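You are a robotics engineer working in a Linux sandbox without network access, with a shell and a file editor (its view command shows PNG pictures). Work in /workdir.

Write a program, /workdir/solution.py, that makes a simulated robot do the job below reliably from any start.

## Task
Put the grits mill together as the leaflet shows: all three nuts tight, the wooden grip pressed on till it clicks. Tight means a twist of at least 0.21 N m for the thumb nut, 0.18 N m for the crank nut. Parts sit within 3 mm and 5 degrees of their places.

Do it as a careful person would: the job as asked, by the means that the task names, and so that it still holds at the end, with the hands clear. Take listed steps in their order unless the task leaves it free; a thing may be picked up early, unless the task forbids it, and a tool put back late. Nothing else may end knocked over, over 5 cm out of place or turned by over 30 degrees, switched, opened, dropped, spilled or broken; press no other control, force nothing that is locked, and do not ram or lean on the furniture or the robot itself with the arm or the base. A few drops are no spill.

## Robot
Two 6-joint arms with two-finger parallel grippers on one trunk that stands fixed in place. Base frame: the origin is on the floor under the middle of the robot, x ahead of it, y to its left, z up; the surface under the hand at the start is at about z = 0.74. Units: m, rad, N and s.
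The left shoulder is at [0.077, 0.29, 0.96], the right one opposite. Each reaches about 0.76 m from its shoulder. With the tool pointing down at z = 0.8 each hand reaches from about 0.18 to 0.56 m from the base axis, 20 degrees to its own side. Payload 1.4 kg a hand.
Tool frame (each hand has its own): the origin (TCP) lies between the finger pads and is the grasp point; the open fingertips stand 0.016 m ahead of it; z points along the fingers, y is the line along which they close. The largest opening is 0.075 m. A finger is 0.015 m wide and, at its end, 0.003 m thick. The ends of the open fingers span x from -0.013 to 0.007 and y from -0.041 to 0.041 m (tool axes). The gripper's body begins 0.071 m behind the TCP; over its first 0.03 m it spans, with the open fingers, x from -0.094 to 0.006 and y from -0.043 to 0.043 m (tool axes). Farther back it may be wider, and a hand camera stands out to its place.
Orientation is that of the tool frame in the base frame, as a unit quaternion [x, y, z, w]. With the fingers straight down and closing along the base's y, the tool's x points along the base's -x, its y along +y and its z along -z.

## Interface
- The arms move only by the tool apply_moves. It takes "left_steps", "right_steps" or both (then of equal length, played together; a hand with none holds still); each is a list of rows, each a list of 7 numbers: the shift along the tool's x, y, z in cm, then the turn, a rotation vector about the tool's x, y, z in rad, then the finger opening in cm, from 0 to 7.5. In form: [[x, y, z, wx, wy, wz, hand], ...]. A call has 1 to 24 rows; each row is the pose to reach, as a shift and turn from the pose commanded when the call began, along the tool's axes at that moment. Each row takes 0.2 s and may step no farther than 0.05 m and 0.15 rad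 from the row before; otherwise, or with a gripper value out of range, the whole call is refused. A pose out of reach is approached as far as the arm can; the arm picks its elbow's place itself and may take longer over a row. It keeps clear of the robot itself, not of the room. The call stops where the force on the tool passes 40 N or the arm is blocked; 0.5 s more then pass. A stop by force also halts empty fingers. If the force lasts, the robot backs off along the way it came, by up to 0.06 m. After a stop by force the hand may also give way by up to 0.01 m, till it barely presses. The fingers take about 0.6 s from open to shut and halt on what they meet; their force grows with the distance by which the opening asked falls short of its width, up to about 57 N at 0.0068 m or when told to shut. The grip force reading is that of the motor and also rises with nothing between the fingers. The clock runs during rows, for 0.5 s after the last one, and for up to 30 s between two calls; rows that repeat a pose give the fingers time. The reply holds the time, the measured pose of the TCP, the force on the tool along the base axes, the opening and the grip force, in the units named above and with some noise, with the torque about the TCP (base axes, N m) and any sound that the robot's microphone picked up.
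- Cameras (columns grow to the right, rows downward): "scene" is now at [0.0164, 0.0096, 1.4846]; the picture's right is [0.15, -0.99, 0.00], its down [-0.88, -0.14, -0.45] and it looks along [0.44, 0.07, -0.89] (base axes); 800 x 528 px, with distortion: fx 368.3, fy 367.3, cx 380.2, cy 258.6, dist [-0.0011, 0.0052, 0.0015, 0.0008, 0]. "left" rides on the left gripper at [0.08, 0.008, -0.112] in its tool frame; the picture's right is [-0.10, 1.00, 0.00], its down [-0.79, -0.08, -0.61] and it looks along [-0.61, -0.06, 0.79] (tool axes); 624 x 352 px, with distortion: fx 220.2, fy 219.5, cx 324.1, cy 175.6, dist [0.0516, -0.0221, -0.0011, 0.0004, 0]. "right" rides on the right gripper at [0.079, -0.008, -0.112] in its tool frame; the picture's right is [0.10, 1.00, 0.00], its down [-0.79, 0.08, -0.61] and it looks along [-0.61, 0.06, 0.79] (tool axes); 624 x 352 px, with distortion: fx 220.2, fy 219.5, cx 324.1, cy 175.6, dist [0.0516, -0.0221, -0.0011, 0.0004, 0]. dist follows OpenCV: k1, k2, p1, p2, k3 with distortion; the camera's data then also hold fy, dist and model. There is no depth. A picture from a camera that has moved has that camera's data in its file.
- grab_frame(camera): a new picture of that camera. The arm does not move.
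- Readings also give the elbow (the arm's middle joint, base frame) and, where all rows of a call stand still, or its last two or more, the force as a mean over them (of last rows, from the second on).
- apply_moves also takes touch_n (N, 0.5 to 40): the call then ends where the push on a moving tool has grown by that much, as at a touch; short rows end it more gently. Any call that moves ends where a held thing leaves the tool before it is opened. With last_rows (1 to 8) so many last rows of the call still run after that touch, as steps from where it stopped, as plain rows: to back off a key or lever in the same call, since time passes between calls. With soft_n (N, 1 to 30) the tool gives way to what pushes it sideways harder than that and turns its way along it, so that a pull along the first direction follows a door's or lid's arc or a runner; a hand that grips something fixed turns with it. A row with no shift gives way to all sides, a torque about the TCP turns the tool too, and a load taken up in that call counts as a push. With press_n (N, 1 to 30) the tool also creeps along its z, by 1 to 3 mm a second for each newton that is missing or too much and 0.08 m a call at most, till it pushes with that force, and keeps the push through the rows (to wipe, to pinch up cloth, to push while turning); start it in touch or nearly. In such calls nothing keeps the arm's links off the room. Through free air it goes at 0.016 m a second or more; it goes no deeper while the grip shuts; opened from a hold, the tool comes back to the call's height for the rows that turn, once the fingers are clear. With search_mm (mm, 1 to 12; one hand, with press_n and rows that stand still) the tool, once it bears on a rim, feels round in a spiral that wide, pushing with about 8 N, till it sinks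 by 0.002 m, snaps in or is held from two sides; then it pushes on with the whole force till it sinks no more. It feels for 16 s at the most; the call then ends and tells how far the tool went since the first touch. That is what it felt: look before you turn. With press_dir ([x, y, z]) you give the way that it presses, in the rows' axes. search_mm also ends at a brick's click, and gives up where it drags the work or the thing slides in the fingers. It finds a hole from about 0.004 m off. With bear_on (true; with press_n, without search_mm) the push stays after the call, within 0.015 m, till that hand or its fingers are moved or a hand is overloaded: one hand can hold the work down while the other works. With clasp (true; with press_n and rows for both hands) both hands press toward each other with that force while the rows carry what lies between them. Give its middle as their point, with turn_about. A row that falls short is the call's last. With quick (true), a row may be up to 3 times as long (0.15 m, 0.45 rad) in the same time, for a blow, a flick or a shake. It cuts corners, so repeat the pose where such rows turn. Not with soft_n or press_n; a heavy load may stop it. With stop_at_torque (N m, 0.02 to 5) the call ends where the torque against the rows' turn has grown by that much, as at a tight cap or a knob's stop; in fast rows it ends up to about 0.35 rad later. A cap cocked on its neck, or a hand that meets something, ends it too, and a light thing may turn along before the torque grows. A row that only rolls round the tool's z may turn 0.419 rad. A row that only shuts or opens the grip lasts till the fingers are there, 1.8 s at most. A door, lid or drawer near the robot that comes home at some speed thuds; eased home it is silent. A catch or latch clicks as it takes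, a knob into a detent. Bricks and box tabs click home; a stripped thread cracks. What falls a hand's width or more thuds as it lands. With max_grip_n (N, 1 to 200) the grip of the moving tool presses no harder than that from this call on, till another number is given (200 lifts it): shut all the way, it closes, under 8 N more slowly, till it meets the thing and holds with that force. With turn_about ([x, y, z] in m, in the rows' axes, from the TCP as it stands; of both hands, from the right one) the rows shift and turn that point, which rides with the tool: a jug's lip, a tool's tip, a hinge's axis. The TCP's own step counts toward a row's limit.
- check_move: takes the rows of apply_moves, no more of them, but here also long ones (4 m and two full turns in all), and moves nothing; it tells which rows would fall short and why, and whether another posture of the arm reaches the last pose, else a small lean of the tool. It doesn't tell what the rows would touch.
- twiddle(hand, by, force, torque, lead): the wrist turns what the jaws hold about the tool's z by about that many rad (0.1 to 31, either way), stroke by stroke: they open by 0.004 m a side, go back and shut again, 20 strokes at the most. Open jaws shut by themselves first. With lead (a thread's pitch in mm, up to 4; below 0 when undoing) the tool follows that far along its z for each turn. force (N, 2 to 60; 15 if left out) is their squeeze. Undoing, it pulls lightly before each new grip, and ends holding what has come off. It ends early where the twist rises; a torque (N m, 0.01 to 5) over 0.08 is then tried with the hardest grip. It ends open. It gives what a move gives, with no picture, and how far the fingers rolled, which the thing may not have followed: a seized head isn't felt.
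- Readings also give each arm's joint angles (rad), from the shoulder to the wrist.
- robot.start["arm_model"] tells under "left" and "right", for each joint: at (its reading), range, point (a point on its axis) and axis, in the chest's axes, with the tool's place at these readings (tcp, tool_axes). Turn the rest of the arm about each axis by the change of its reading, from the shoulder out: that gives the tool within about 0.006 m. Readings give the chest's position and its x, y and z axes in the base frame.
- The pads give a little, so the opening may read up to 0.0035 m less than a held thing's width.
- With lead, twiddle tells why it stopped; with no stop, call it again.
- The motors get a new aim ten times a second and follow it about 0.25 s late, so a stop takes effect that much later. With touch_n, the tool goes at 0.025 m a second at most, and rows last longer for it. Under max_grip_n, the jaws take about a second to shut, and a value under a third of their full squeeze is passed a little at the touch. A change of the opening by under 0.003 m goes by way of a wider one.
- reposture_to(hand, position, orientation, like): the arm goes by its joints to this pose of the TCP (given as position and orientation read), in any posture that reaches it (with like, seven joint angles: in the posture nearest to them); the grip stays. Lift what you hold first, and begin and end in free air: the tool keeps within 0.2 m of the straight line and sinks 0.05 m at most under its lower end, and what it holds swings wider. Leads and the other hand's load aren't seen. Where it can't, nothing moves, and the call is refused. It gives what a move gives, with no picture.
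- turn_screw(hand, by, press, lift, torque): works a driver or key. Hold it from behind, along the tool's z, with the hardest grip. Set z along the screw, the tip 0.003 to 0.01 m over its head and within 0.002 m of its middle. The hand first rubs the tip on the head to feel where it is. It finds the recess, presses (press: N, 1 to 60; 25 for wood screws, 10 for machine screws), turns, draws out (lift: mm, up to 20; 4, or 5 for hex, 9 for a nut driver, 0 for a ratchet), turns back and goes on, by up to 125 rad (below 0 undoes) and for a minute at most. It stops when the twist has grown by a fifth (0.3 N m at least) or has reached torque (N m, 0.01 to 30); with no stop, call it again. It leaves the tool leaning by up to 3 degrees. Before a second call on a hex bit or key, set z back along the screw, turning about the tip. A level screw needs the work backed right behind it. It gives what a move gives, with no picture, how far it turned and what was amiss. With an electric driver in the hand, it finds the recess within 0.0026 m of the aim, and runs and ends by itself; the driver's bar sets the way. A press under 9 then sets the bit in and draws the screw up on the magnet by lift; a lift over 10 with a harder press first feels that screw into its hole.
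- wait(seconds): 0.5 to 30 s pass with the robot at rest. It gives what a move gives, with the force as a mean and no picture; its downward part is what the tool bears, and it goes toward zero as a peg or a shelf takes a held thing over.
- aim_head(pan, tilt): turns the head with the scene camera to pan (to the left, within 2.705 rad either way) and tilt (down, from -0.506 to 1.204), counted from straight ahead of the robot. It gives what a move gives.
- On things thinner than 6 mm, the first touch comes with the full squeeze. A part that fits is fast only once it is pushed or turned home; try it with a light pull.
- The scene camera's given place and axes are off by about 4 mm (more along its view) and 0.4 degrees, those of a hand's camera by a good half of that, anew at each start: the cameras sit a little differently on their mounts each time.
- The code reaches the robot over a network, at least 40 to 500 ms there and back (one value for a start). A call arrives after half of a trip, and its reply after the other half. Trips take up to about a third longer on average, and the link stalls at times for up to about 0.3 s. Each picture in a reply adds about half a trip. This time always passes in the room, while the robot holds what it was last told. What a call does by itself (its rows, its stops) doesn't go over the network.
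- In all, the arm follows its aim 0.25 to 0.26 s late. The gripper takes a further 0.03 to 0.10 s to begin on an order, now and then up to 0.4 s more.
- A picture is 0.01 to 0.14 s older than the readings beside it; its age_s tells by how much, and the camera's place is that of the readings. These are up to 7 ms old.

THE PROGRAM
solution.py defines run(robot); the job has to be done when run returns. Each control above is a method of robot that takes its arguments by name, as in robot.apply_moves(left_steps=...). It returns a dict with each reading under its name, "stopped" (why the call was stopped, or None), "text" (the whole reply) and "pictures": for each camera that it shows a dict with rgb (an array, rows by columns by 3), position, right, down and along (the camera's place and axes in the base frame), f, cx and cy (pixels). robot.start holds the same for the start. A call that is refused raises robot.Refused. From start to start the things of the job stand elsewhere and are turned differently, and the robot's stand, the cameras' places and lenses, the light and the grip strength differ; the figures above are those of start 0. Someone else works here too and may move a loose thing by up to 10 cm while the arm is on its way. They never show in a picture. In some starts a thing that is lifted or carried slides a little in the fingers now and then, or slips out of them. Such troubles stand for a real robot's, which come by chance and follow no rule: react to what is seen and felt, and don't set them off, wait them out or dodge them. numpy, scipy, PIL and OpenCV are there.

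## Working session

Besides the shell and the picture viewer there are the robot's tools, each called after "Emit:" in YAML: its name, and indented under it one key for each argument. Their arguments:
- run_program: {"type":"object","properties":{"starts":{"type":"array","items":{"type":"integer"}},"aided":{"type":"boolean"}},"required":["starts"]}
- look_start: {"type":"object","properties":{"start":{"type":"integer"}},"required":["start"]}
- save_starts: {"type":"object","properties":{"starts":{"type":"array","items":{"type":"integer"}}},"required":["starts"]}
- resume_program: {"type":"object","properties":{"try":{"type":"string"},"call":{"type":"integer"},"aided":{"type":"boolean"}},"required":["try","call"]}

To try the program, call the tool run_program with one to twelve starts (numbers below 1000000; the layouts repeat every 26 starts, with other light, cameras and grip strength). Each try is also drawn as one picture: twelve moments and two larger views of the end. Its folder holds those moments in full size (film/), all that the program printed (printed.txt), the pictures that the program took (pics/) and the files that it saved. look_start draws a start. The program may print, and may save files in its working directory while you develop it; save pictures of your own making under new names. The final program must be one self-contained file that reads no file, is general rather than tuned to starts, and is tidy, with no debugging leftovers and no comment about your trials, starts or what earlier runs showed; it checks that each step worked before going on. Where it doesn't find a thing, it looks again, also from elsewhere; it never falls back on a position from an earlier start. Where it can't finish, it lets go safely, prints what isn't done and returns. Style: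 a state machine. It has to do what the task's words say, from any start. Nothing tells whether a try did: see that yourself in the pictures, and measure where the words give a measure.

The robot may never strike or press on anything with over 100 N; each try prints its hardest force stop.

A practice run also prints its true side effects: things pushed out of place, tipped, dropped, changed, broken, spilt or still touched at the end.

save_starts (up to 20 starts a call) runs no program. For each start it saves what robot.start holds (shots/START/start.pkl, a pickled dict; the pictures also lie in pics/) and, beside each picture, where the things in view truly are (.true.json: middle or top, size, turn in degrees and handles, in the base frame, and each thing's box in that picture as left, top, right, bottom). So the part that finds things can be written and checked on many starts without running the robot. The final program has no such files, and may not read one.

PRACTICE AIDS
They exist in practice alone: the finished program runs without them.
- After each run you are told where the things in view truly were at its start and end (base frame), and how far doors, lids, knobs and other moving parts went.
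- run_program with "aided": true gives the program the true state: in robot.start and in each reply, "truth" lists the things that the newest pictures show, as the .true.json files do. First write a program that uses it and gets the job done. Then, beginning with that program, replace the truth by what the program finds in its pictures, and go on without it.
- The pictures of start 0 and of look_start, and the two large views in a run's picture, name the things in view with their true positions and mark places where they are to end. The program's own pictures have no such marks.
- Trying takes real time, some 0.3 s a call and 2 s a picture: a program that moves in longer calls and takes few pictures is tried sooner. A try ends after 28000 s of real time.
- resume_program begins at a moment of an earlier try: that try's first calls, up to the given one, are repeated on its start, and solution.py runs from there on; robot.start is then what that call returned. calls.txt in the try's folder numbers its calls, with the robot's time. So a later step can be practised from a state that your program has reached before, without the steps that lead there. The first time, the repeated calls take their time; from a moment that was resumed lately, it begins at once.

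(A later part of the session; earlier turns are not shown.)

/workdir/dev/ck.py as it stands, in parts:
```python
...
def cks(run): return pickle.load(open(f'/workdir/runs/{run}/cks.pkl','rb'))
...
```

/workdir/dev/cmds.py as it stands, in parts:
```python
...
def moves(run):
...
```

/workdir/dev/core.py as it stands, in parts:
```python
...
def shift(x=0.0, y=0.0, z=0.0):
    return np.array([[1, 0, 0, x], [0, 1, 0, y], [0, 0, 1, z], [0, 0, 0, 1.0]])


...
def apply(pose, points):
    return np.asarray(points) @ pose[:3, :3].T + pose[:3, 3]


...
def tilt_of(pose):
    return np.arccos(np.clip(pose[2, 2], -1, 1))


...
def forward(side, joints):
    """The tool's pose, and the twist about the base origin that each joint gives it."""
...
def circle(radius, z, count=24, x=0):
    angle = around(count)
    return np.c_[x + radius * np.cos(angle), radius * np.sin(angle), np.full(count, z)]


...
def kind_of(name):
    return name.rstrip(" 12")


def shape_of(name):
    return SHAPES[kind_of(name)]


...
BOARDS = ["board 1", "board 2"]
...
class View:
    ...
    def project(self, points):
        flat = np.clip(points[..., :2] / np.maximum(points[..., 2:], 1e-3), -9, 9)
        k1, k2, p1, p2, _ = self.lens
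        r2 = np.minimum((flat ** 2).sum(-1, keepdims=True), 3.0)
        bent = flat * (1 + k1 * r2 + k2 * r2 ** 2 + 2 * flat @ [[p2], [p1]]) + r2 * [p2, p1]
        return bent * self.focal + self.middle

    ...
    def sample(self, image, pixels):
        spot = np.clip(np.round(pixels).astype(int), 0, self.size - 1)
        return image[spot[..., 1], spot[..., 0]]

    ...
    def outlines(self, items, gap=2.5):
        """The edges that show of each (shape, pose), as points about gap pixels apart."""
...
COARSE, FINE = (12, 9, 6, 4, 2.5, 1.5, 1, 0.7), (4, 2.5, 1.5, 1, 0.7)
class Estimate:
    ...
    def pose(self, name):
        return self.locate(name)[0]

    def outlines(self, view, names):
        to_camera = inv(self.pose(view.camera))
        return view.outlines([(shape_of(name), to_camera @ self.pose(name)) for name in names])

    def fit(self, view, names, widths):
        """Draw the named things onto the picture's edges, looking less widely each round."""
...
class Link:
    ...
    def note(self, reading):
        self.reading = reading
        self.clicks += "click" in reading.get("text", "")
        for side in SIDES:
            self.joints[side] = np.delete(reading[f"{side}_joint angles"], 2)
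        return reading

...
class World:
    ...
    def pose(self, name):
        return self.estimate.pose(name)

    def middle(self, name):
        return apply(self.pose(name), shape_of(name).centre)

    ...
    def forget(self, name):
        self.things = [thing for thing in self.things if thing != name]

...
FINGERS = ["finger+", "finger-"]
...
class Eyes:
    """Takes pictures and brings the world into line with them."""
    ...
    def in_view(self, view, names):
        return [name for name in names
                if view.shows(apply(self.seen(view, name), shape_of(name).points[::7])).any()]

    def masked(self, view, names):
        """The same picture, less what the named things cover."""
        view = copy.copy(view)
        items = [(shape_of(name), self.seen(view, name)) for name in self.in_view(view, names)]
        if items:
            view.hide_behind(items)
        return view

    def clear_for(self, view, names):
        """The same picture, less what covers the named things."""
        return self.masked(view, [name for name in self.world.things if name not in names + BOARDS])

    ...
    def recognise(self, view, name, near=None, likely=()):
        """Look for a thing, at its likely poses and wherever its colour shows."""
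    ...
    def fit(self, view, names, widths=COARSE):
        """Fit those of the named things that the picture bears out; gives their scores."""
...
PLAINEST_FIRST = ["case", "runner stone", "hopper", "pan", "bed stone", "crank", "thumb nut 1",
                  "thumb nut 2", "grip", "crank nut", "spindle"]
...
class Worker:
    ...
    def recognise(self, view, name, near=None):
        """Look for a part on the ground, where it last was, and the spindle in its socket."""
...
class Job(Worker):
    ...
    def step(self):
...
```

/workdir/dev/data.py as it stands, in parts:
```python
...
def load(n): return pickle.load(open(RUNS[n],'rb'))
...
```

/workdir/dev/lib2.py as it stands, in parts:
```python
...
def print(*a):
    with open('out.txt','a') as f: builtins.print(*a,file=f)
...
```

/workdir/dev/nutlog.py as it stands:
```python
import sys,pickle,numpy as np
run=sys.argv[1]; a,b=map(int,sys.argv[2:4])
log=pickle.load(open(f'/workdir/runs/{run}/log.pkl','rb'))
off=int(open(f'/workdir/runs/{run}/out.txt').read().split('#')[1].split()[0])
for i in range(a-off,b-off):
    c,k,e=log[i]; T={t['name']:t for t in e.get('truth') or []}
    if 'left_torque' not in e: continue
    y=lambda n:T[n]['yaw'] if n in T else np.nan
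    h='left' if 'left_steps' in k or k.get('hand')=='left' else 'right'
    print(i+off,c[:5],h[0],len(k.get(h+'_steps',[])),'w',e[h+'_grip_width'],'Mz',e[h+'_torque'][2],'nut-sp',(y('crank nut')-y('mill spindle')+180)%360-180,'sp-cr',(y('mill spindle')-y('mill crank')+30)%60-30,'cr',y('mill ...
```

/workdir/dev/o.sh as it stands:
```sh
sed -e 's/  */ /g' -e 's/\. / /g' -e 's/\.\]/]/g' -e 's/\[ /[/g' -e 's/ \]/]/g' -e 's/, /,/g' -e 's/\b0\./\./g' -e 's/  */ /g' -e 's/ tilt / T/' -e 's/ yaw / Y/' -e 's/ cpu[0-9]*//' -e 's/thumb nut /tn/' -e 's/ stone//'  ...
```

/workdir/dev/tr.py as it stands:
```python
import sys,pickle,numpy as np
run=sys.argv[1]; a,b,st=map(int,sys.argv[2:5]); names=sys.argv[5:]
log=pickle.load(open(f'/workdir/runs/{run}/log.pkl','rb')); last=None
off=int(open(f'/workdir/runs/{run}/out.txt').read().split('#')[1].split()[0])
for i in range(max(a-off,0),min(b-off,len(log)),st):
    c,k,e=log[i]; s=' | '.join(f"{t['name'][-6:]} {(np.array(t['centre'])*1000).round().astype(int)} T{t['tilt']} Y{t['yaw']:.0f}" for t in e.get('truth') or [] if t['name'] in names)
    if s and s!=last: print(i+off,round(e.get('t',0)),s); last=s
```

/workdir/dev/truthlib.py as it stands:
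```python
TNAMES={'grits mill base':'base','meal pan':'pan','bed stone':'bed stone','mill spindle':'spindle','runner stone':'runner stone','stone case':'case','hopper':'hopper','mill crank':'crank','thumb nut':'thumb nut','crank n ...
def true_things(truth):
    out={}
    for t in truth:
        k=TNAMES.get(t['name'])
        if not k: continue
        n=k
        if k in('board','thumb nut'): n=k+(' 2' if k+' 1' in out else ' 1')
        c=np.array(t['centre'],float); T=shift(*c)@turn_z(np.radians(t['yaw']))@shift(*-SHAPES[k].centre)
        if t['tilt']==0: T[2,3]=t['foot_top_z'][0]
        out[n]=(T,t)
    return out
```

```bash
cd /workdir; cat > dev/lg.py <<'P'
import sys,pickle; sys.path[:0]=['/workdir/dev']
from core import *
np.set_printoptions(suppress=True,linewidth=200,precision=1)
run=sys.argv[1]; a,b=map(int,sys.argv[2:4]); names=sys.argv[4:]
log=pickle.load(open(f'/workdir/runs/{run}/log.pkl','rb'))
off=int(open(f'/workdir/runs/{run}/out.txt').read().split('#')[1].split()[0])
I=lambda v:'['+' '.join(str(int(round(x))) for x in v)+']'
for i in range(a-off,min(b-off,len(log))):
    c,k,e=log[i]
    if 'left_torque' not in e: continue
    h='left' if 'left_steps' in k or k.get('hand')=='left' else 'right'
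    T=forward(h,np.delete(e[h+'_joint angles'],2))[0]
    print(i+off,c[0]+h[0],len(k.get(h+'_steps',[])),I(T[:3,3]*1000),'z',I(T[:2,2]*100),'w',round(e[h+'_grip_width']*1000,1),'F',I(e[h+'_wrist_force']),' '.join(f"{I(np.array(t['centre'])*1000)}T{t['tilt']}Y{t['yaw']:.0f}" for t in e.get('truth') or [] if t['name'] in names),'STOP'*bool(e['stopped']))
P
python dev/lg.py 018_start31 52 56 "grits mill base"; python dev/lg.py 018_start33 53 57 "grits mill base";  python dev/lg.py 018_start44 66 71 "grits mill base"; echo; dev/o.sh 018_start44 140 | grep -B7 -A8 "tn1: the right arm st"; dev/o.sh 018_start44 140 | grep -v " mill " | tail -22
```

```text
52 ar 4 [487 2 795] z [20 37] w 46.3 F [2 -1 4] [492 -3 789]T0Y180 
53 ar 2 [487 3 795] z [21 37] w 25.6 F [0 -1 5] [492 -2 789]T0Y180 
54 ar 19 [320 120 804] z [9 45] w 0.2 F [0 0 0] [460 19 789]T0Y176 STOP
55 rr 0 [322 121 806] z [9 45] w 0.2 F [0 1 0] [460 19 789]T0Y176 
53 al 6 [537 71 787] z [36 -23] w 45.4 F [-3 2 0] [537 69 789]T0Y-29 
54 al 2 [537 72 786] z [36 -23] w 25.9 F [-3 3 2] [537 69 789]T0Y-29 
55 al 21 [354 75 785] z [29 -22] w 0.4 F [1 -1 0] [437 73 789]T0Y-22 STOP
56 rl 0 [364 72 789] z [32 -24] w 0.4 F [0 1 0] [437 73 789]T0Y-22 
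66 al 5 [495 49 807] z [30 -17] w 46.3 F [-3 2 -1] [505 46 789]T0Y155 
67 al 6 [502 46 790] z [31 -16] w 46.3 F [-4 2 0] [505 46 789]T0Y155 
68 al 2 [504 49 790] z [31 -15] w 25.7 F [-5 1 0] [505 45 789]T0Y155 
69 al 19 [402 64 791] z [40 -17] w 25.8 F [17 -2 -6] [424 57 788]T0Y160 
70 al 4 [371 65 790] z [31 -17] w 0.1 F [0 0 0] [422 58 789]T0Y160 STOP

 look 368 r bae60 e[-4 -0 0] T0/0 Y0/-38
 rec 368 r tn1 True e[-4 -2 1] T3/0 Y-0/-38
#368 t829 PICK tn1
 plan right .26 True [33.3 9 82.7]
 look 370 r th169 e[-4 -2 0] T1/0 Y-0/-38
 hold tn1 26.8 50.0 [.1 -.4 .9 -3.8 .9 -2] e[-3 -2 -1] T1/0 Y-0/-38
 ! 374 stopped in row 7 (right hand): the held thing left the tool; the commanded pose is now the measured one
>>> tn1: the right arm stopped: stopped in row 7 (right hand): the held thing left the tool; the commanded pose is now the measured one
#374 t846 RECOVER tn1
 released e[-12 -3 1] T0/0 Y-90/-30
#378 t852 CHOOSE tn1
#381 t858 FIND tn1
 look 384 r e[-12 -3 1] T0/0 Y-90/-30
 rec 384 r tn1 True e[-4 -2 0] T0/0 Y-0/-30
#384 t865 PICK tn1
 plan right -.1 False [40.6 -21.2 75]
 look 715 r crk61 bae66 est[-11 39.7 159.1] true[-9.9 39.4 159] T1/1 Y-102/-101
 land .15353144803649185 [3 0] est[-12.5 39.7 155.1] true[-10.8 39 155] T1/1 Y-102/-101
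 passed False est[-12 40.3 151.4] true[-10.8 39 152] T2/3 Y-102/-101
 look 722 r crk62 bae64 est[-11.3 39.6 159.6] true[-10.8 39 159] T2/2 Y-102/-101
 land .15353144803649185 [2.1 2.1] est[-12.7 37 155.6] true[-11.8 36.3 156] T0/1 Y-102/-102
 passed False est[-11.9 36.5 154.9] true[-10.5 35.8 155] T1/2 Y-103/-102
 look 729 r crk60 bae61 est[-10.4 38.1 158.6] true[-10.4 38.1 159] T1/0 Y-103/-102
 land .15353144803649185 [0 3] est[-10.3 36.9 154] true[-8.7 36.6 154] T1/0 Y-103/-102
 passed False est[-10.5 37.6 152.8] true[-8.7 36.6 153] T2/2 Y-103/-103
 look 734 r crk58 bae65 est[-9.7 38.7 159.1] true[-9.5 38.5 159] T1/1 Y-104/-103
 land .15353144803649185 [-2.1 2.1] est[-8.4 37.1 153.9] true[-7.7 37.1 154] T2/1 Y-104/-103
 passed False est[-8.4 38.7 151.9] true[-7.2 38.4 152] T2/3 Y-104/-103
 look 741 r crk55 bae63 est[-9.8 39 158.9] true[-9.9 39.4 159] T2/1 Y-104/-103
 land .15353144803649185 [-3 0] est[-6.5 37.7 154.9] true[-6.3 38.8 155] T3/2 Y-104/-103
 passed False est[-6.9 39.1 150.5] true[-6.7 39.7 151] T3/5 Y-105/-104
 look 746 r crk55 bae64 est[-9.8 38.5 159.5] true[-9.5 38.5 159] T2/2 Y-105/-104
 land .15353144803649185 [-2.1 -2.1] est[-10.3 32.4 154] true[-11 34.5 155] T2/3 Y-104/-103
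 passed False est[-8.2 37.7 151.5] true[-7.6 39.3 152] T2/3 Y-105/-104
 look 754 r bo245 crk57 cae25 rue6 th121 th219 spe30 hor23 pan33 bee19 bae32 est[-12.8 20.4 158.7] true[-11 24.7 158] T5/6 Y-103/-102
>>> crank: the right arm does not reach that far
#754 t1726 RECOVER crank
>>> crank: the right arm does not reach that far
```

```bash
cd /workdir; cat > dev/key.py <<'P'
import sys,pickle,re,numpy as np
# for each landing of a keyed part: hex mismatch, height reached
for run in sys.argv[2:]:
    log=pickle.load(open(f'/workdir/runs/{run}/log.pkl','rb')); out=[]; name=None; n=0
    for l in open(f'/workdir/runs/{run}/out.txt'):
        if l[0]=='#': name=' '.join(l.split()[4:])
        if l.startswith('  look'): n=int(l.split()[1])
        if name!=sys.argv[1]: continue
        z=re.search(r'true\[\s*(\S+)\s+(\S+)\s+([-\d.]+)',l)
        if l.startswith('  land'): g=float(l.split()[1])
        if l.startswith('  passed'):
            T={t['name']:t for t in log[n][2]['truth']}; me={'crank':'mill crank','runner stone':'runner stone','bed stone':'bed stone'}[name]; ho='grits mill base' if name=='bed stone' else 'mill spindle'
            d=(T[me]['yaw']-T[ho]['yaw']+30)%60-30 if me in T and ho in T else np.nan
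            out.append(f"g{g*1000:.0f}/{d:.0f}°:{float(z[3]):.0f}{'+' if 'True' in l else ''}")
        if l.startswith('  lower') and z: out.append(f'L{float(z[3]):.0f}')
        if l.startswith('>>>'): out.append('!!')
    print(run[-2:],' '.join(out))
P
python dev/key.py crank 018_start{29,30,33,42,44}; python dev/key.py "runner stone" 018_start{29,30,33,34,42,44};  python dev/key.py "bed stone" 018_start{29,30,33,34,42,44}; python dev/lg.py 018_start44 749 754 "mill crank" "grits mill base"
```

```text
29 L166 g163/23°:156+ L159 g156/23°:154 g156/15°:154 g156/6°:151+ L146
30 L165 g163/-19°:157 g163/-20°:157+ L156 g156/-20°:155 g156/-28°:155 g156/23°:154 g156/14°:153 g156/3°:152+ L146
33 L171 g163/-22°:158+ L159 g156/-22°:154 g156/-30°:154 g156/22°:155+ g153/22°:153 g153/21°:153 g153/21°:153 g153/21°:153 g153/19°:153 g153/19°:152 g153/19°:152 g153/19°:152 g153/18°:152 g153/18°:152 g153/17°:152 g153/17°:154 g153/16°:154 g153/16°:152 g153/15°:152 !! L169 g163/-23°:162 g163/-23°:156+ L161 g156/-23°:152 g156/28°:153 g156/20°:153 g156/11°:153 g156/1°:151+ L145
42 L170 g163/2°:158+ L161 g156/3°:153+ L147
44 L164 g163/26°:156+ L159 g156/25°:155+ g154/24°:153 g154/23°:150 g154/22°:153 g154/23°:153 g154/22°:152 g154/23°:153 g154/21°:153 g154/21°:152 g154/22°:155 g154/21°:153 g154/19°:152 g154/19°:151 g154/18°:152 !! !!
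29 L155 g149/15°:144+ L81 g75/15°:74 g75/1°:70+ L54
30 L155 g149/-29°:142+ L81 g75/-29°:74 g75/22°:74 g75/8°:71 g75/-3°:70+ L54
33 L152 g149/14°:142+ L80 g75/13°:73 g75/-3°:70+ L54
34 L156 g149/1°:141+ L81 g75/0°:70+ L54
42 L156 g149/2°:144+ L82 g75/3°:72+ L55
44 L155 g149/19°:141+ L81 g75/18°:74 g75/5°:70+ L55
29 L51 g45/18°:44 g45/9°:43 g45/0°:40+ L34
30 L51 g45/-12°:45 g45/-21°:45 g45/29°:45 g45/20°:44 g45/10°:43 g45/0°:41+ L35
33 L51 g45/-10°:45 g45/-18°:44 g45/-27°:45 g45/24°:44 g45/15°:43 g45/4°:38+ L34
34 L53 g45/10°:43 g45/0°:41+ L34
42 L53 g45/14°:43 g45/5°:40+ L39
44 L52 g45/-19°:44 g45/-28°:44 g45/23°:44 g45/14°:44 g45/5°:40+ L35
749 ar 5 [395 21 919] z [0 12] w 11.0 F [-5 -6 1] [407 60 789]T0Y156 [403 24 909]T2Y-102 
750 ar 5 [395 22 920] z [1 12] w 10.9 F [-3 -4 2] [407 60 789]T0Y156 [403 24 909]T2Y-102 
751 ar 6 [395 23 917] z [0 12] w 10.9 F [-5 -4 5] [407 60 789]T0Y156 [403 24 909]T3Y-103 
752 ar 7 [391 19 915] z [0 12] w 10.9 F [-3 -2 1] [407 60 789]T0Y156 [398 21 906]T3Y-104 
753 ar 4 [401 33 921] z [4 15] w 11.0 F [-17 -17 0] [409 64 794]T5Y156 [409 37 912]T6Y-102 
```

```bash
cd /workdir; python - <<'P'
import pickle,numpy as np
np.set_printoptions(suppress=True,precision=3,linewidth=200)
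log=pickle.load(open('runs/018_start44/log.pkl','rb'))
for i in (752,753):
    c,k,e=log[i]; print(i,np.array(k['right_steps'])[[0,-1]],e['right_joint angles'],e['right_torque'])
print(log[753][2]['text'][:150])
P
python dev/lg.py 018_start44 700 749 | awk 'NR%4==0'; cat dev/cmds.py | head -30
```

```text
752 [[-0.229 -0.669 -1.999  0.039 -0.064 -0.091  0.   ]
 [-0.007 -0.054 -0.254  0.004 -0.028 -0.006  0.   ]] [0.782, 0.913, 0.0, 0.749, 1.4, 1.484, -0.513] [0.09, -0.04, -0.04]
753 [[ 0.02  -0.182 -0.855  0.023  0.015  0.009  0.   ]
 [-0.014  0.045 -1.298  0.017  0.039  0.006  0.   ]] [0.791, 0.965, 0.0, 0.625, 1.419, 1.491, -0.517] [0.8, -0.63, 0.48]
t: 1725.7
left_position: [0.1725, 0.4073, 1.0391]
left_orientation: [-0.369, 0.921, 0.044, 0.113]
left_wrist_force: [0.2, -0.1, -0.3]
left_torque: [0.
703 ar 7 [393 16 916] z [3 26] w 10.9 F [-2 -3 0]  
708 ar 7 [394 16 916] z [2 26] w 10.9 F [-2 -1 0]  
713 ar 7 [394 15 917] z [3 23] w 10.9 F [-3 -2 0]  
718 ar 5 [395 13 922] z [2 20] w 10.9 F [0 0 -1]  
723 ar 4 [393 17 922] z [1 16] w 10.9 F [-2 -3 -2]  
727 ar 7 [395 18 918] z [3 18] w 10.9 F [-3 -2 0]  
732 ar 7 [393 17 916] z [2 18] w 10.9 F [-3 -2 1]  
737 ar 5 [393 19 924] z [0 16] w 10.9 F [0 1 -1]  
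742 ar 5 [390 18 923] z [-2 15] w 10.9 F [0 0 -2]  
747 ar 4 [399 31 921] z [2 15] w 11.0 F [-17 -16 -1]  
import sys,pickle; sys.path[:0]=['/workdir/dev']
from core import *
np.set_printoptions(suppress=True,linewidth=200,precision=3)
def rpose(r,h):
    T=shift(*r[h+'_position']); T[:3,:3]=Rotation.from_quat(r[h+'_orientation']).as_matrix(); return T
def moves(run):
    L=pickle.load(open(f'/workdir/runs/{run}/log.pkl','rb')); cmd={}; out=[]
    for n,(c,k,r) in enumerate(L):
        if c=='reposture_to':
            T=shift(*k['position']); T[:3,:3]=Rotation.from_quat(k['orientation']).as_matrix(); cmd[k['hand']]=T
        if c=='apply_moves':
            h='left' if 'left_steps' in k else 'right'
            if h not in cmd: continue
            Ts=np.array([cmd[h]]+[cmd[h]@from_twist(np.array(x[:6])/[100,100,100,1,1,1]) for x in k[h+'_steps']])
            cmd[h]=Ts[-1] if not r['stopped'] else rpose(r,h)
            out.append(dict(n=n,h=h,c=inverse(h,Ts),q=np.delete(r[h+'_joint angles'],2),q0=np.delete(last[h+'_joint angles'],2),r=r,k=k))
        if 'left_joint angles' in r: last=r
    return out
if __name__=='__main__':
    for m in moves(sys.argv[1]):
        if int(sys.argv[2])<=m['n']<=int(sys.argv[3]): print(m['n'],m['h'][0],len(m['c'])-1,m['q'],'dq',((m['q']-m['q0'])*1000).round().astype(int),'lag',((m['c'][-1]-m['q'])*1000).round().astype(int))
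```

```bash
cd /workdir; python dev/cmds.py 018_start44 744 753
```

```text
744 r 7 [ 0.768  0.848  0.867  1.318  1.443 -0.527] dq [ -3 -56 117 -87  -2   7] lag [ -3  34 -30  23  -8 -14]
745 r 4 [ 0.78   0.92   0.705  1.436  1.48  -0.517] dq [  12   72 -162  118   37   10] lag [  4  24 -30  24  14   8]
747 r 4 [ 0.787  0.956  0.641  1.422  1.482 -0.515] dq [  7  36 -64 -14   2   2] lag [  2  55 -87 121  25  13]
748 r 5 [ 0.785  0.946  0.668  1.435  1.496 -0.524] dq [ -2 -10  27  13  14  -9] lag [  2   1 -33  68   9  17]
749 r 5 [ 0.784  0.944  0.674  1.438  1.492 -0.522] dq [-1 -2  6  3 -4  2] lag [  1  -7 -12  67   6  14]
750 r 5 [ 0.784  0.946  0.668  1.44   1.492 -0.522] dq [ 0  2 -6  2  0  0] lag [  0 -11   0  61   1  15]
751 r 6 [ 0.784  0.948  0.674  1.433  1.489 -0.52 ] dq [ 0  2  6 -7 -3  2] lag [  0  39 -12  28  -6   4]
752 r 7 [ 0.782  0.913  0.749  1.4    1.484 -0.513] dq [ -2 -35  75 -33  -5   7] lag [ -3  26 -11   6 -12 -12]
753 r 4 [ 0.791  0.965  0.625  1.419  1.491 -0.517] dq [   9   52 -124   19    7   -4] lag [ -2  46 -71 124  16   5]
```

```bash
cd /workdir; cat > dev/j4.py <<'P'
import sys,glob; sys.path[:0]=['/workdir/dev']
from cmds import *
rows=[]
for d in sorted(glob.glob('/workdir/runs/01[78]_*')):
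    for m in moves(d.split('/')[-1]):
        if m['c'][-1][3]>1.38 and not m['r']['stopped']: rows.append((d[-2:],m['n'],m['h'][0],*m['q'][3:].round(2),int(1000*(m['c'][-1]-m['q'])[3])))
seen=set()
for r in sorted(rows,key=lambda r:r[3]):
    k=(r[2],round(r[3]/.03),round(r[5]/.3),r[6]>35)
    if k not in seen and r[3]>1.34: seen.add(k); print(*r,end=' | ')
P
python dev/j4.py; ls runs/018_start44/film | tail -4
```

```text
14 49 l 1.36 1.57 0.01 19 | 42 242 r 1.36 1.55 -0.04 23 | t0 144 l 1.37 1.57 0.02 13 | 14 400 l 1.37 1.63 0.22 10 | 22 270 r 1.37 1.57 -0.01 16 | 44 735 r 1.37 1.45 -0.54 11 | 14 270 l 1.38 1.87 1.46 2 | 31 15 l 1.38 1.53 -0.2 9 | 42 704 r 1.38 1.66 0.42 11 | 14 878 l 1.39 1.79 0.74 12 | 28 13 l 1.39 1.33 -0.73 15 | 29 658 l 1.39 1.7 1.08 -2 | 33 805 l 1.39 1.77 1.02 -6 | 42 726 r 1.39 1.33 -1.4 -4 | t0 17 r 1.4 1.53 -0.38 -10 | 14 13 l 1.4 1.6 -0.07 8 | 14 835 r 1.4 1.38 -0.63 -16 | 14 880 l 1.4 1.45 -0.5 -2 | 30 429 l 1.4 0.82 -1.82 10 | 33 398 r 1.4 1.57 0.02 17 | 42 725 r 1.4 1.39 -1.04 -3 | 28 15 l 1.41 1.5 -0.24 11 | 42 757 r 1.41 1.5 -1.15 5 | 42 758 r 1.41 1.47 -1.6 5 | 42 2 l 1.42 1.57 0.17 11 | 44 534 l 1.42 1.7 0.8 -7 | 44 535 l 1.42 1.77 1.23 -4 | 44 747 r 1.42 1.48 -0.52 120 | t0 2 l 1.43 1.57 0.01 9 | t0 5 r 1.43 1.58 0.01 10 | t0 22 r 1.43 1.58 0.2 -6 | 42 769 r 1.43 1.54 -0.45 -7 | t0 20 r 1.44 1.6 0.58 2 | 42 737 r 1.44 1.52 -0.32 -3 | 42 765 r 1.44 1.47 -1.59 10 | 44 748 r 1.44 1.5 -0.52 67 | 14 850 r 1.46 1.37 -0.66 -21 | 17 143 l 1.46 1.55 -0.05 -14 | 14 872 r 1.48 1.49 -0.3 -6 | 14 860 r 1.5 1.38 -0.68 9 | 14 863 r 1.52 1.41 -0.68 11 | 08_904s.png
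09_1235s.png
10_1443s.png
11_1726s.png
```

```bash
cd /workdir; python - <<'P'
import sys; sys.path[:0]=['/workdir/dev']
from cmds import *
import glob
log=pickle.load(open('runs/018_start44/log.pkl','rb'))
print([l for l in log[747][2]['text'].split('\n') if not l.startswith(('left','chest','head'))])
for m in moves('018_start44'):
    if m['n'] in (740,745,747,748,750,752,753):
        C=forward('right',m['c'][-1])[0]; Q=forward('right',m['q'])[0]
        print(m['n'],m['r']['t'],m['c'][-1],(C-Q)[:3,3]*1000,(C-Q)[:2,2],m['r']['right_wrist_force'])
o=[]
for d in sorted(glob.glob('/workdir/runs/01[78]_*')):
    for m in moves(d.split('/')[-1]):
        if m['c'][-1][2]<0.66 and not m['r']['stopped']: o.append((round(m['c'][-1][2],2),d[-2:],m['n'],round(m['c'][-1][3],2),int(1000*(m['c'][-1]-m['q'])[2]),int(norm(m['r'][m['h']+'_wrist_force']))))
print(len(o),*[' '.join(map(str,x))+' |' for x in sorted(o)[:16]])
P
```

```text
['t: 1713.9', 'right_position: [0.3995, 0.0302, 0.9208]', 'right_orientation: [-0.606, 0.792, 0.052, 0.054]', 'right_wrist_force: [-16.7, -16.2, -1.2]', 'right_torque: [0.77, -0.65, 0.53]', 'right_grip_width: 0.011', 'right_grip_force: 49.9', 'right_joint angles: [0.787, 0.956, 0.0, 0.641, 1.422, 1.482, -0.515]', 'right_elbow: [0.226, -0.1337, 1.1096]', "right joints allow a turn about the tool's z of: [0.0, -1.571]"]
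740 1701.8 [ 0.779  0.903  0.748  1.407  1.483 -0.522] [-0.214  0.565 -2.819] [ 0.005 -0.018] [-3.5, -3.4, -2.0]
745 1711.0 [ 0.784  0.944  0.675  1.46   1.494 -0.509] [-0.597 -0.941 -3.002] [-0.003 -0.023] [-4.1, -2.5, -2.2]
747 1713.9 [ 0.789  1.011  0.554  1.543  1.507 -0.502] [ -9.278 -13.078  -2.189] [-0.045 -0.08 ] [-16.7, -16.2, -1.2]
748 1715.8 [ 0.787  0.947  0.635  1.503  1.505 -0.507] [-7.548 -7.441  8.505] [-0.019 -0.031] [-15.1, -14.0, -0.3]
750 1719.6 [ 0.784  0.935  0.668  1.501  1.493 -0.507] [-10.763 -10.081   6.251] [-0.035 -0.036] [-2.9, -4.3, 1.8]
752 1724.0 [ 0.779  0.939  0.738  1.406  1.472 -0.525] [-0.476 -0.024 -8.752] [-0.023 -0.006] [-3.4, -2.5, 0.9]
753 1725.7 [ 0.789  1.011  0.554  1.543  1.507 -0.512] [-11.086 -15.899  -1.978] [-0.058 -0.081] [-16.9, -16.8, 0.1]
42 0.38 14 861 1.52 48 2 | 0.41 29 334 1.32 -26 2 | 0.44 14 860 1.51 18 3 | 0.44 14 867 1.52 22 2 | 0.45 14 865 1.53 -14 0 | 0.46 14 866 1.53 19 2 | 0.46 14 869 1.46 82 1 | 0.46 14 870 1.46 82 0 | 0.47 14 852 1.51 45 1 | 0.47 14 863 1.53 -1 3 | 0.47 14 864 1.52 8 2 | 0.48 14 859 1.53 38 3 | 0.5 17 17 1.27 -5 2 | 0.53 14 868 1.42 69 3 | 0.54 14 851 1.48 60 3 | 0.55 14 858 1.48 58 1 |
```

View /workdir/runs/018_start44/film/11_1726s.png

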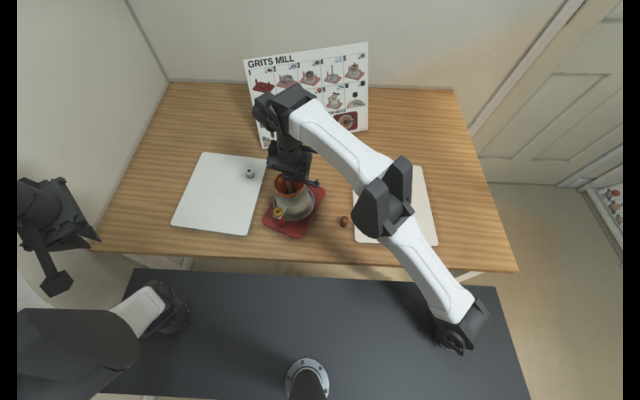

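```bash
cd /workdir; dev/o.sh 018_start35 120 | grep -B3 "met some" | head -4;  dev/o.sh 018_start41 120 | grep -B3 "met some"; dev/o.sh 018_start34 120 | awk '/PICK crank$/{f=1} f' | grep -v "^#.*\(CHOOSE\|RECOVER\)" | head -24;  dev/o.sh 018_start29 120 | grep -B4 "oddly"
```

```text
#67 t160 PICK crank nut
 plan right .26 False [37 -48.8 74]
 look 69 r bae65 crt71 e[3 2 0] T4/0 Y-2/-7
>>> crank nut: the fingers met something
#214 t424 PICK pan
 plan left .26 True [38.9 11.8 75.1]
 look 216 l bae62 pan67 e[-1 7 -2] T0/0 Y-0/-76
>>> pan: the fingers met something
#571 t1157 PICK crank
 plan right .62 True [41.4 7.7 88.6]
 look 573 r bae65 crk78 e[-2 1 -0] T0/0 Y-7/-7
 hold crank 10.9 55.0 [-1.3 1.1 .5 -4.5 .4 -2] e[-2 -1 -0] T0/0 Y-7/-8
>>> crank: the fingers do not have it
 ! 578 stopped in row 1 (right hand): the held thing left the tool; the commanded pose is now the measured one
>>> crank: the right arm stopped: stopped in row 1 (right hand): the held thing left the tool; the commanded pose is now
 released e[43 28 9] T1/90 Y-7/-64
 rec 585 s crank True e[-2 2 1] T87/90 Y-64/-64
#585 t1185 FIND crank
 look 588 r bae74 e[-2 2 1] T87/90 Y-64/-64
 rec 588 r crank True e[-2 2 0] T90/90 Y-63/-64
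#588 t1194 PICK crank
>>> crank: no grasp brings the crank on
 released e[-2 2 0] T90/90 Y-63/-64
#591 t1207 FIND crank
 look 594 r bae84 e[-2 2 0] T90/90 Y-63/-64
 rec 594 r crank True e[-2 2 1] T89/90 Y-64/-64
#594 t1213 PICK crank
>>> crank: no grasp brings the crank on
 released e[-2 2 1] T89/90 Y-64/-64
#597 t1227 FIND crank
 look 600 r bae87 e[-2 2 1] T89/90 Y-64/-64
 rec 600 r crank True e[-3 1 2] T91/90 Y-65/-64
 look 273 r th177 est[80 .8 119.8] true[82.8 .2 118.5] T1/0 Y78/-23
 mill est[80 .8 119.8] true[82.8 .2 118.5] T1/0 Y78/-23
 lower .102 est[76.7 1.5 102.9] true[79 3.5 99.5] T1/0 Y78/-23
 look 276 r est[76.1 3.7 101.2] true[79 3.5 99.5] T1/0 Y79/-23
>>> tn1: it sits oddly in the fingers
--
 look 306 r th174 est[78 -.5 102.6] true[80.8 -.2 101.5] T1/1 Y78/-24
 mill est[78 -.5 102.6] true[80.8 -.2 101.5] T1/1 Y78/-24
 land .097 [-.7 1.3] est[76.4 -0 97.1] true[77.7 .2 95.5] T2/0 Y78/-24
 look 312 r th165 est[76.1 .3 97] true[77.7 .2 95.5] T0/0 Y77/-25
>>> tn1: it sits oddly in the fingers
```

```bash
cd /workdir; cat dev/ck.py; cat > dev/rp.py <<'P'
"""Replay a logged run offline from a checkpoint, with the current code."""
import sys,pickle,gzip,io; sys.path[:0]=['/workdir/dev']
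from core import *
import core
exec(open('/workdir/dev/truthlib.py').read())
np.set_printoptions(suppress=True,linewidth=200,precision=3)
class Halt(Exception): pass
class Replay:
    class Refused(Exception): pass
    def __init__(s,run):
        s.log=pickle.load(open(f'/workdir/runs/{run}/log.pkl','rb')); s.cks=pickle.load(open(f'/workdir/runs/{run}/cks.pkl','rb')); s.off=min(s.cks); s.halt=1e9
    def get(s,n):
        e=dict(s.log[n-s.off][2])
        if 'pictures' in e: e['pictures']={a:dict(p,rgb=cv2.imdecode(p['rgb'],1)) for a,p in e['pictures'].items()}
        return e
    def truth(s,n,name): return [t for t in s.log[n-s.off][2].get('truth') or [] if TNAMES.get(t['name'])==kind_of(name)]
    def grab_frame(s,camera):
        if s.n>=s.halt: raise Halt
        s.n+=1
        while s.log[s.n-s.off][0]!='grab_frame': s.link.note(s.get(s.n)); s.n+=1
        return s.get(s.n)
    def __getattr__(s,c):
        def f(**k):
            if s.n>=s.halt: raise Halt
            if s.log[s.n+1-s.off][0]=='grab_frame': return dict(s.link.reading,stopped=None)
            s.n+=1; return s.get(s.n)
        return f
    def job(s,n):
        k=max(c for c in s.cks if c<=n)
        class U(pickle.Unpickler):
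            def persistent_load(u,key): return s if key=='ROBOT' else eval(key,vars(core))
        s.n,j=U(io.BytesIO(gzip.decompress(s.cks[k]))).load(); s.link=j.link; return j
    def upto(s,n):
        """job just before processing picture n -> (job, view)"""
        j=s.job(n-1); f=Eyes.take_picture; box=[]
        def g(e,c):
            v=f(e,c)
            if s.n>=n: box.append(v); raise Halt
            return v
        Eyes.take_picture=g
        try:
            while 1: j.step()
        except Halt: pass
        finally: Eyes.take_picture=f
        return j,box[0]
def overlay(job,view,names,scale=1,cover=True):
    im=cv2.resize(view.image.clip(0,255).astype(np.uint8),None,fx=scale,fy=scale,interpolation=cv2.INTER_CUBIC)
    if cover: m=cv2.resize(view.cover,im.shape[1::-1],interpolation=0)<9; im[m]=im[m]*[.7,.7,1]
    for o in job.world.estimate.outlines(view,names) if names else []:
        for p in o.pixels: cv2.circle(im,tuple(int(round(x)) for x in (p+.5)*scale-.5),0,(0,255,0),-1)
    return im
def save(im,f='/workdir/v/a.png'): cv2.imwrite(f,im[...,::-1])
P
cd dev; python - <<'P'
from rp import *
r=Replay('018_start29'); j,v=r.upto(276)
names=j.world.mill+['thumb nut 1']+FINGERS
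print((v.cover<9).mean()); v=j.eyes.clear_for(v,names); print((v.cover<9).mean())
save(overlay(j,v,names))
P
```

```text
import pickle,gzip,io,sys; sys.path[:0]=['/workdir/dev']
import core
class U(pickle.Unpickler):
    def persistent_load(s,k): return s.robot if k=='ROBOT' else eval(k,vars(core))
def cks(run): return pickle.load(open(f'/workdir/runs/{run}/cks.pkl','rb'))
def unpack(b,robot=None):
    u=U(io.BytesIO(gzip.decompress(b))); u.robot=robot; return u.load()[1]
0.18173167977855478
0.1944247159090909
```

View /workdir/v/a.png

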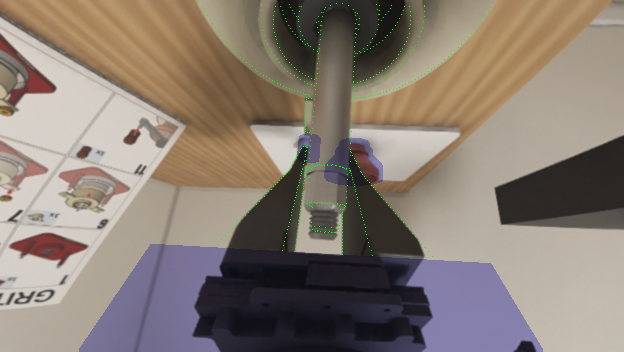

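```bash
cd /workdir; python dev/lg.py 018_start35 68 74 "crank nut"; python dev/cmds.py 018_start35 68 72;  python dev/lg.py 018_start41 215 220 "meal pan"; python dev/cmds.py 018_start41 215 219; python dev/lg.py 018_start34 575 579 "mill crank"; python dev/lg.py 018_start44 372 375 "thumb nut"
```

```text
68 ar 16 [371 -73 805] z [47 21] w 38.9 F [1 0 2] [404 -68 748]T0Y-7 
70 ar 6 [393 -62 781] z [33 10] w 38.9 F [-1 0 0] [404 -68 748]T0Y-7 
71 ar 6 [396 -60 770] z [32 10] w 38.7 F [-4 -3 6] [404 -68 748]T0Y-7 
72 ar 4 [396 -60 769] z [32 10] w 38.7 F [-2 -2 10] [404 -68 748]T0Y-7 
73 ar 7 [382 -64 811] z [32 10] w 38.7 F [2 0 0] [404 -68 748]T0Y-7 
68 r 16 [0.632 0.363 2.204 0.044 1.681 0.428] dq [  28 -333  687 -741  129  372] lag [  5  20   3 -11  10  11]
70 r 6 [0.621 0.6   1.874 0.333 1.679 0.426] dq [ -11  237 -330  289   -2   -2] lag [ -4  18 -16  15   2   1]
71 r 6 [0.62  0.641 1.857 0.314 1.676 0.419] dq [ -1  41 -17 -19  -3  -7] lag [ -9  40 -15 -37   4  -7]
72 r 4 [0.618 0.642 1.859 0.312 1.674 0.419] dq [-2  1  2 -2 -2  0] lag [-10  50  12 -47  16  -1]
215 al 12 [548 429 821] z [34 -3] w 18.1 F [5 3 0] [588 474 761]T0Y-76 
217 al 5 [556 427 811] z [36 -3] w 18.4 F [-1 3 5] [588 474 761]T0Y-76 
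218 al 8 [569 428 803] z [38 -3] w 18.4 F [-3 3 6] [588 474 761]T0Y-76 
219 al 7 [574 429 803] z [43 -2] w 18.4 F [-1 5 14] [588 474 761]T0Y-76 
215 l 12 [-0.237  0.843  1.269  0.7    1.466 -0.709] dq [  96 -213  452 -234  -84 -744] lag [ 12 -36  19  14 -17 -18]
217 l 5 [-0.23   0.866  1.272  0.651  1.464 -0.71 ] dq [  7  23   3 -49  -2  -1] lag [ 14  49  10  12 -15 -15]
218 l 8 [-0.229  0.906  1.237  0.621  1.454 -0.712] dq [  1  40 -35 -30 -10  -2] lag [ 17  62  -2   7  -4 -10]
219 l 7 [-0.229  0.881  1.297  0.531  1.454 -0.698] dq [  0 -25  60 -90   0  14] lag [22 76 40 33 20 -1]
575 ar 6 [369 -201 769] z [58 -6] w 32.0 F [-1 -1 0] [384 -204 764]T0Y-7 
576 ar 2 [369 -201 769] z [58 -6] w 10.9 F [-2 -1 0] [384 -202 764]T0Y-8 
577 ar 7 [374 -199 822] z [59 -5] w 0.0 F [0 -1 -1] [343 -227 755]T90Y-64 
578 ar 2 [374 -199 822] z [59 -5] w 0.0 F [0 0 0] [343 -227 755]T90Y-64 STOP
372 ar 6 [267 -277 762] z [5 -20] w 41.8 F [0 0 1] [268 -284 747]T0Y-38 [426 -122 752]T48Y-18 
373 ar 2 [267 -277 762] z [5 -20] w 26.8 F [1 0 2] [267 -284 748]T0Y-38 [426 -122 752]T48Y-18 
374 ar 7 [269 -276 811] z [5 -20] w 0.3 F [-1 0 0] [277 -283 747]T0Y-30 [426 -122 752]T48Y-18 STOP
```

```bash
cd /workdir; for s in 28 29 30 31 33 34 35 38 41 42 44 46; do echo -n "$s: "; dev/o.sh 018_start$s 120 | grep "^ rec" | python -c "
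import sys,re,collections
c=collections.Counter()
for l in sys.stdin:
    m=re.search(r'rec (\d+) (\w) (.*) (True|False)(?: e\[(.*?)\] T(\d+)/(\d+))?',l)
    if m[4]=='False': c[m[2]+' '+m[3]+' no']+=1
    elif m[5] and (max(abs(float(x)) for x in m[5].split())>12 or abs(int(m[6])-int(m[7]))>12): c[m[2]+' '+m[3]+' WRONG '+m[5]+' T'+m[6]+'/'+m[7]]+=1
print(dict(c))"; done; cd dev; python - <<'P'
from rp import *
r=Replay('018_start35'); j,v=r.upto(69); a=overlay(j,v,j.eyes.in_view(v,j.world.things),cover=False)
r=Replay('018_start41'); j,v=r.upto(216); print(j.world.things); b=overlay(j,v,j.eyes.in_view(v,j.world.things),cover=False)
save(np.hstack([a,b]))
P
```

```text
28: {}
29: {}
30: {}
31: {}
33: {'s case WRONG 13 5 -1 T8/9': 1, 's runner no': 1, 's grip WRONG 13 2 0 T0/0': 1, 'r case WRONG 13 4 -1 T9/9': 1, 'r hopper WRONG 13 1 0 T0/0': 1, 'r crank WRONG 14 1 0 T0/0': 1, 'r grip WRONG 14 -1 1 T1/0': 2}
34: {}
35: {'r crank nut WRONG 0 -1 3 T15/0': 1}
38: {}
41: {'s tn2 WRONG 0 3 -1 T24/42': 1, 's spindle WRONG 219 -63 -73 T90/0': 1}
42: {'s runner no': 8, 's crank nut WRONG -3 -5 0 T0/180': 1, 'r runner no': 3, 'r crank nut WRONG -3 -1 1 T5/180': 1, 'r crank nut WRONG -3 0 1 T5/180': 1, 'r crank nut WRONG -3 2 2 T8/180': 1}
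44: {}
46: {'s tn2 WRONG 0 3 2 T53/18': 1, 's grip no': 1}
['board 1', 'board 2', 'base', 'case', 'runner stone', 'hopper', 'pan', 'bed stone', 'crank', 'thumb nut 1', 'thumb nut 2', 'grip', 'crank nut', 'spindle']
```

View /workdir/v/a.png

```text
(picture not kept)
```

```bash
cd /workdir; dev/o.sh 018_start42 120 | grep -E "rec .* (runner|crank nut)" | grep " r " | cut -c1-60 | tr '\n' ';'; cd dev; cat >> rp.py <<'P'
def why(j,v,name,near=None,top=3):
    G=[]; f=Eyes.refined
    def g(e,view,n,guess):
        r=f(e,view,n,guess); G.append(r); return r
    Eyes.refined=g
    try: ok=j.recognise(v,name,near)
    finally: Eyes.refined=f
    seen=[]
    for x in sorted(G,key=lambda x:-x.score):
        d=f"{(apply(x.pose,shape_of(name).centre)*100).round().astype(int)}T{round(np.degrees(tilt_of(x.pose))/10)*10}"
        if d not in [s[0] for s in seen]: seen.append((d,x.score))
    print(name,ok,' '.join(f'{d}:{s:.2f}' for d,s in seen[:top]))
def crop(j,v,point,half,scale,names=()):
    p=v.project(apply(inv(j.world.pose(v.camera)),point)); im=overlay(j,v,list(names),scale)
    return cv2.getRectSubPix(im,(2*half*scale,)*2,tuple(map(float,p*scale)))
def placed(j,v):
    names=[n for n in j.world.things if n in [*BOARDS,*j.world.mill]]+FINGERS
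    v.scores=j.eyes.fit(v,names,COARSE[2:]); return j.eyes.masked(v,FINGERS)
P
python - <<'P'
from rp import *
import re
ims=[]
for run,name,pt in (('41','spindle',(.563,.372,.82)),('33','runner stone',(.334,.32,.77)),('42','runner stone',(.232,.043,.76))):
    r=Replay('018_start'+run); j,v=r.upto(7)
    for n in PLAINEST_FIRST[:PLAINEST_FIRST.index(name)]: j.recognise(v,n)
    why(j,v,name); ims.append(crop(j,v,np.array(pt),50,3))
L=open('../runs/018_start42/out.txt').read()
n=int(re.findall(r'rec (\d+) r crank nut',L)[0]); j,v=r.upto(n); v=placed(j,v); why(j,v,'crank nut',j.world.middle('crank nut'),5); ims.append(crop(j,v,j.world.middle('crank nut'),25,6))
save(np.hstack(ims))
P
```

```text
 rec 199 r runner False ; rec 201 r runner False ; rec 203 r runner False ; rec 610 r crank nut True e[-3 -1 1] T5/180 Y0/7; rec 616 r crank nut True e[-3 0 1] T5/180 Y-0/7; rec 632 r crank nut True e[-3 2 2] T8/180 Y-75/-6;Traceback (most recent call last):
  File "<stdin>", line 7, in <module>
  File "/workdir/dev/rp.py", line 58, in why
    try: ok=j.recognise(v,name,near)
            ~~~~~~~~~~~^^^^^^^^^^^^^
  File "/workdir/dev/core.py", line 1663, in recognise
    likely += [(world.pose(board) @ turn_z(yaw) @ shift(*SOCKET), UPRIGHT)
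                ~~~~~~~~~~^^^^^^^
  File "/workdir/dev/core.py", line 833, in pose
    return self.estimate.pose(name)
           ~~~~~~~~~~~~~~~~~~^^^^^^
  File "/workdir/dev/core.py", line 665, in pose
    return self.locate(name)[0]
           ~~~~~~~~~~~^^^^^^
  File "/workdir/dev/core.py", line 655, in locate
    pose, rates = self.locate(self.parent[name])
                              ~~~~~~~~~~~^^^^^^
KeyError: 'board 1'
```

View /workdir/v/a.png

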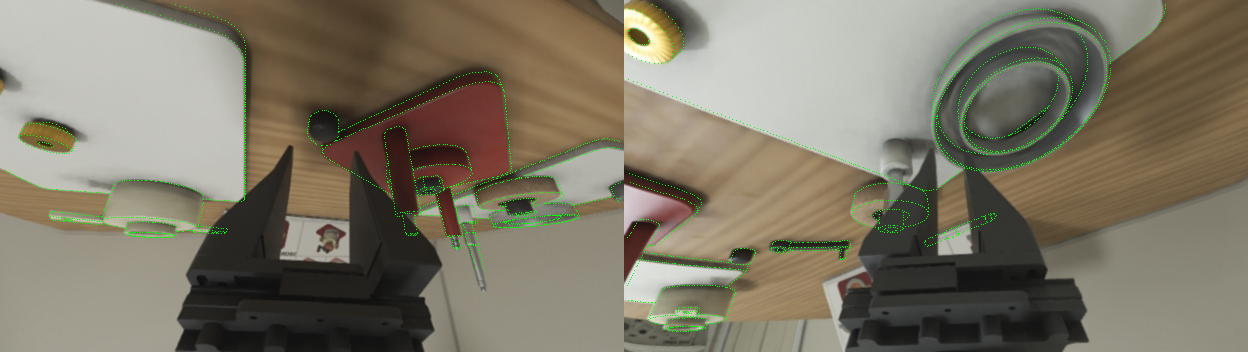

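```bash
cd /workdir/dev; cat >> rp.py <<'P'
def scenes(r): return [i+r.off for i,(c,k,e) in enumerate(r.log) if c=='grab_frame' and k['camera']=='scene']
P
python - <<'P'
from rp import *
import re
ims=[]
for run,name,pt in (('41','spindle',(.563,.372,.82)),('33','runner stone',(.334,.32,.77)),('42','runner stone',(.232,.043,.76))):
    r=Replay('018_start'+run); j,v=r.upto(scenes(r)[2]); j.world.forget(name)
    why(j,v,name); ims.append(crop(j,v,np.array(pt),50,3))
n=610; j,v=r.upto(n); v=placed(j,v); why(j,v,'crank nut',j.world.middle('crank nut'),5); ims.append(crop(j,v,j.world.middle('crank nut'),25,6))
save(np.hstack(ims))
P
```

```text
spindle True [78 32 75]T90:0.97 [56 38 82]T0:0.95 [78 33 75]T90:0.91
runner stone True [33 32 77]T10:1.61 [33 32 77]T0:1.32
runner stone False [ 91 -34  76]T0:0.74 [ 91 -63  76]T0:0.66 [ 59 -12  77]T10:0.57
crank nut True [ 20 -47  75]T10:1.54 [ 20 -47  75]T0:1.44 [ 19 -47  75]T180:1.43
```

View /workdir/v/a.png

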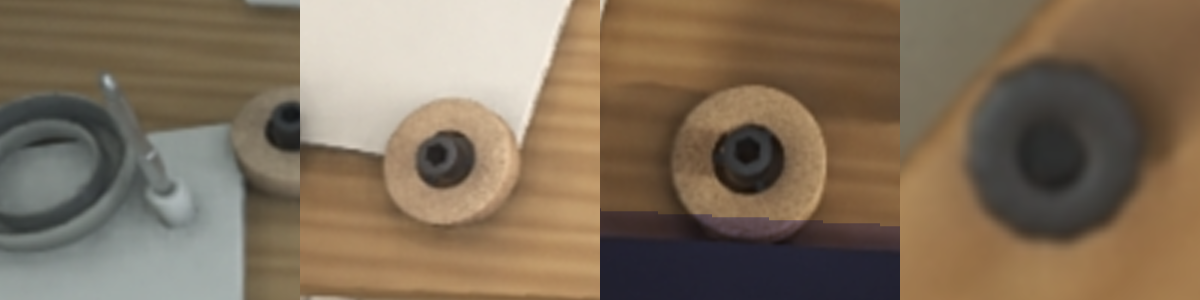

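```bash
cd /workdir/dev; python - <<'P'
from rp import *
import re,glob
ims=[]
def ring(v,T,rad,z): return v.sample(v.tones,v.project(apply(T,circle(rad,z)/1000)))
for d in sorted(glob.glob('../runs/018_*')):
    run=d.split('/')[-1]; r=Replay(run); L=open(d+'/out.txt').read(); out=run[-2:]
    j,v=r.upto(scenes(r)[2]); C=inv(j.world.pose(v.camera))
    for nm in ('runner stone','bed stone'):
        P=j.world.pose(nm) if nm in j.world.things else shift(*r.truth(0,nm)[0]['centre'])@shift(z=-.019)
        out+=' '+str((np.median(ring(v,C@P,33,21),0)-v.white).round(2))
    for n in [int(x) for x in re.findall(r'rec (\d+) [lr] crank nut True',L)][:2]:
        j,v=r.upto(n); v=placed(j,v); j.recognise(v,'crank nut',j.world.middle('crank nut')); T=j.eyes.seen(v,'crank nut')
        out+=' | '+' '.join(f'{np.median(ring(v,T,rad,16)[:,2])-np.median(ring(v,T,8,16)[:,2]):.2f}' for rad in (1,3,5,10))
        if len(ims)<6 and run[-2:] in('29','30','33','42'): ims.append(crop(j,v,j.world.middle('crank nut'),25,4,['crank nut']))
    if run[-2:]=='29':
        j,v=r.upto(639); placed(j,v); j.eyes.fit(v,['crank nut']+FINGERS); ims.append(crop(j,v,j.world.middle('crank nut'),25,4))
    print(out)
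save(np.hstack(ims))
P
```

```text
28 [ 0.15 -0.16 -0.39] [ 0.01 -0.01 -0.62]
29 [ 0.13 -0.16 -0.3 ] [ 0.02 -0.03 -0.77] | -0.03 -0.03 -0.02 0.11
30 [ 0.14 -0.15 -0.36] [ 0.01 -0.01 -0.62] | 0.01 0.01 0.01 0.13
31 [ 0.14 -0.14 -0.33] [ 0.    0.   -0.57]
33 [ 0.13 -0.15 -0.35] [ 0.01 -0.01 -0.63] | -0.12 -0.10 -0.08 0.09 | 0.02 0.02 0.01 0.00
34 [ 0.13 -0.15 -0.32] [ 0.    0.   -0.51]
35 [ 0.13 -0.15 -0.29] [ 0.   -0.   -0.49] | -0.02 -0.01 0.03 -0.00 | -0.04 -0.02 -0.02 0.02
38 [ 0.13 -0.15 -0.29] [ 0.   -0.01 -0.56]
41 [ 0.13 -0.15 -0.46] [-0.   -0.01 -0.72]
42 [ 0.14 -0.17 -0.15] [ 0.05 -0.04 -0.31] | -0.29 -0.33 -0.05 0.04 | -0.32 -0.27 -0.14 -0.01
44 [ 0.12 -0.14 -0.3 ] [-0.01  0.   -0.55]
46 [ 0.17 -0.17 -0.58] [ 0.02 -0.02 -0.86]
```

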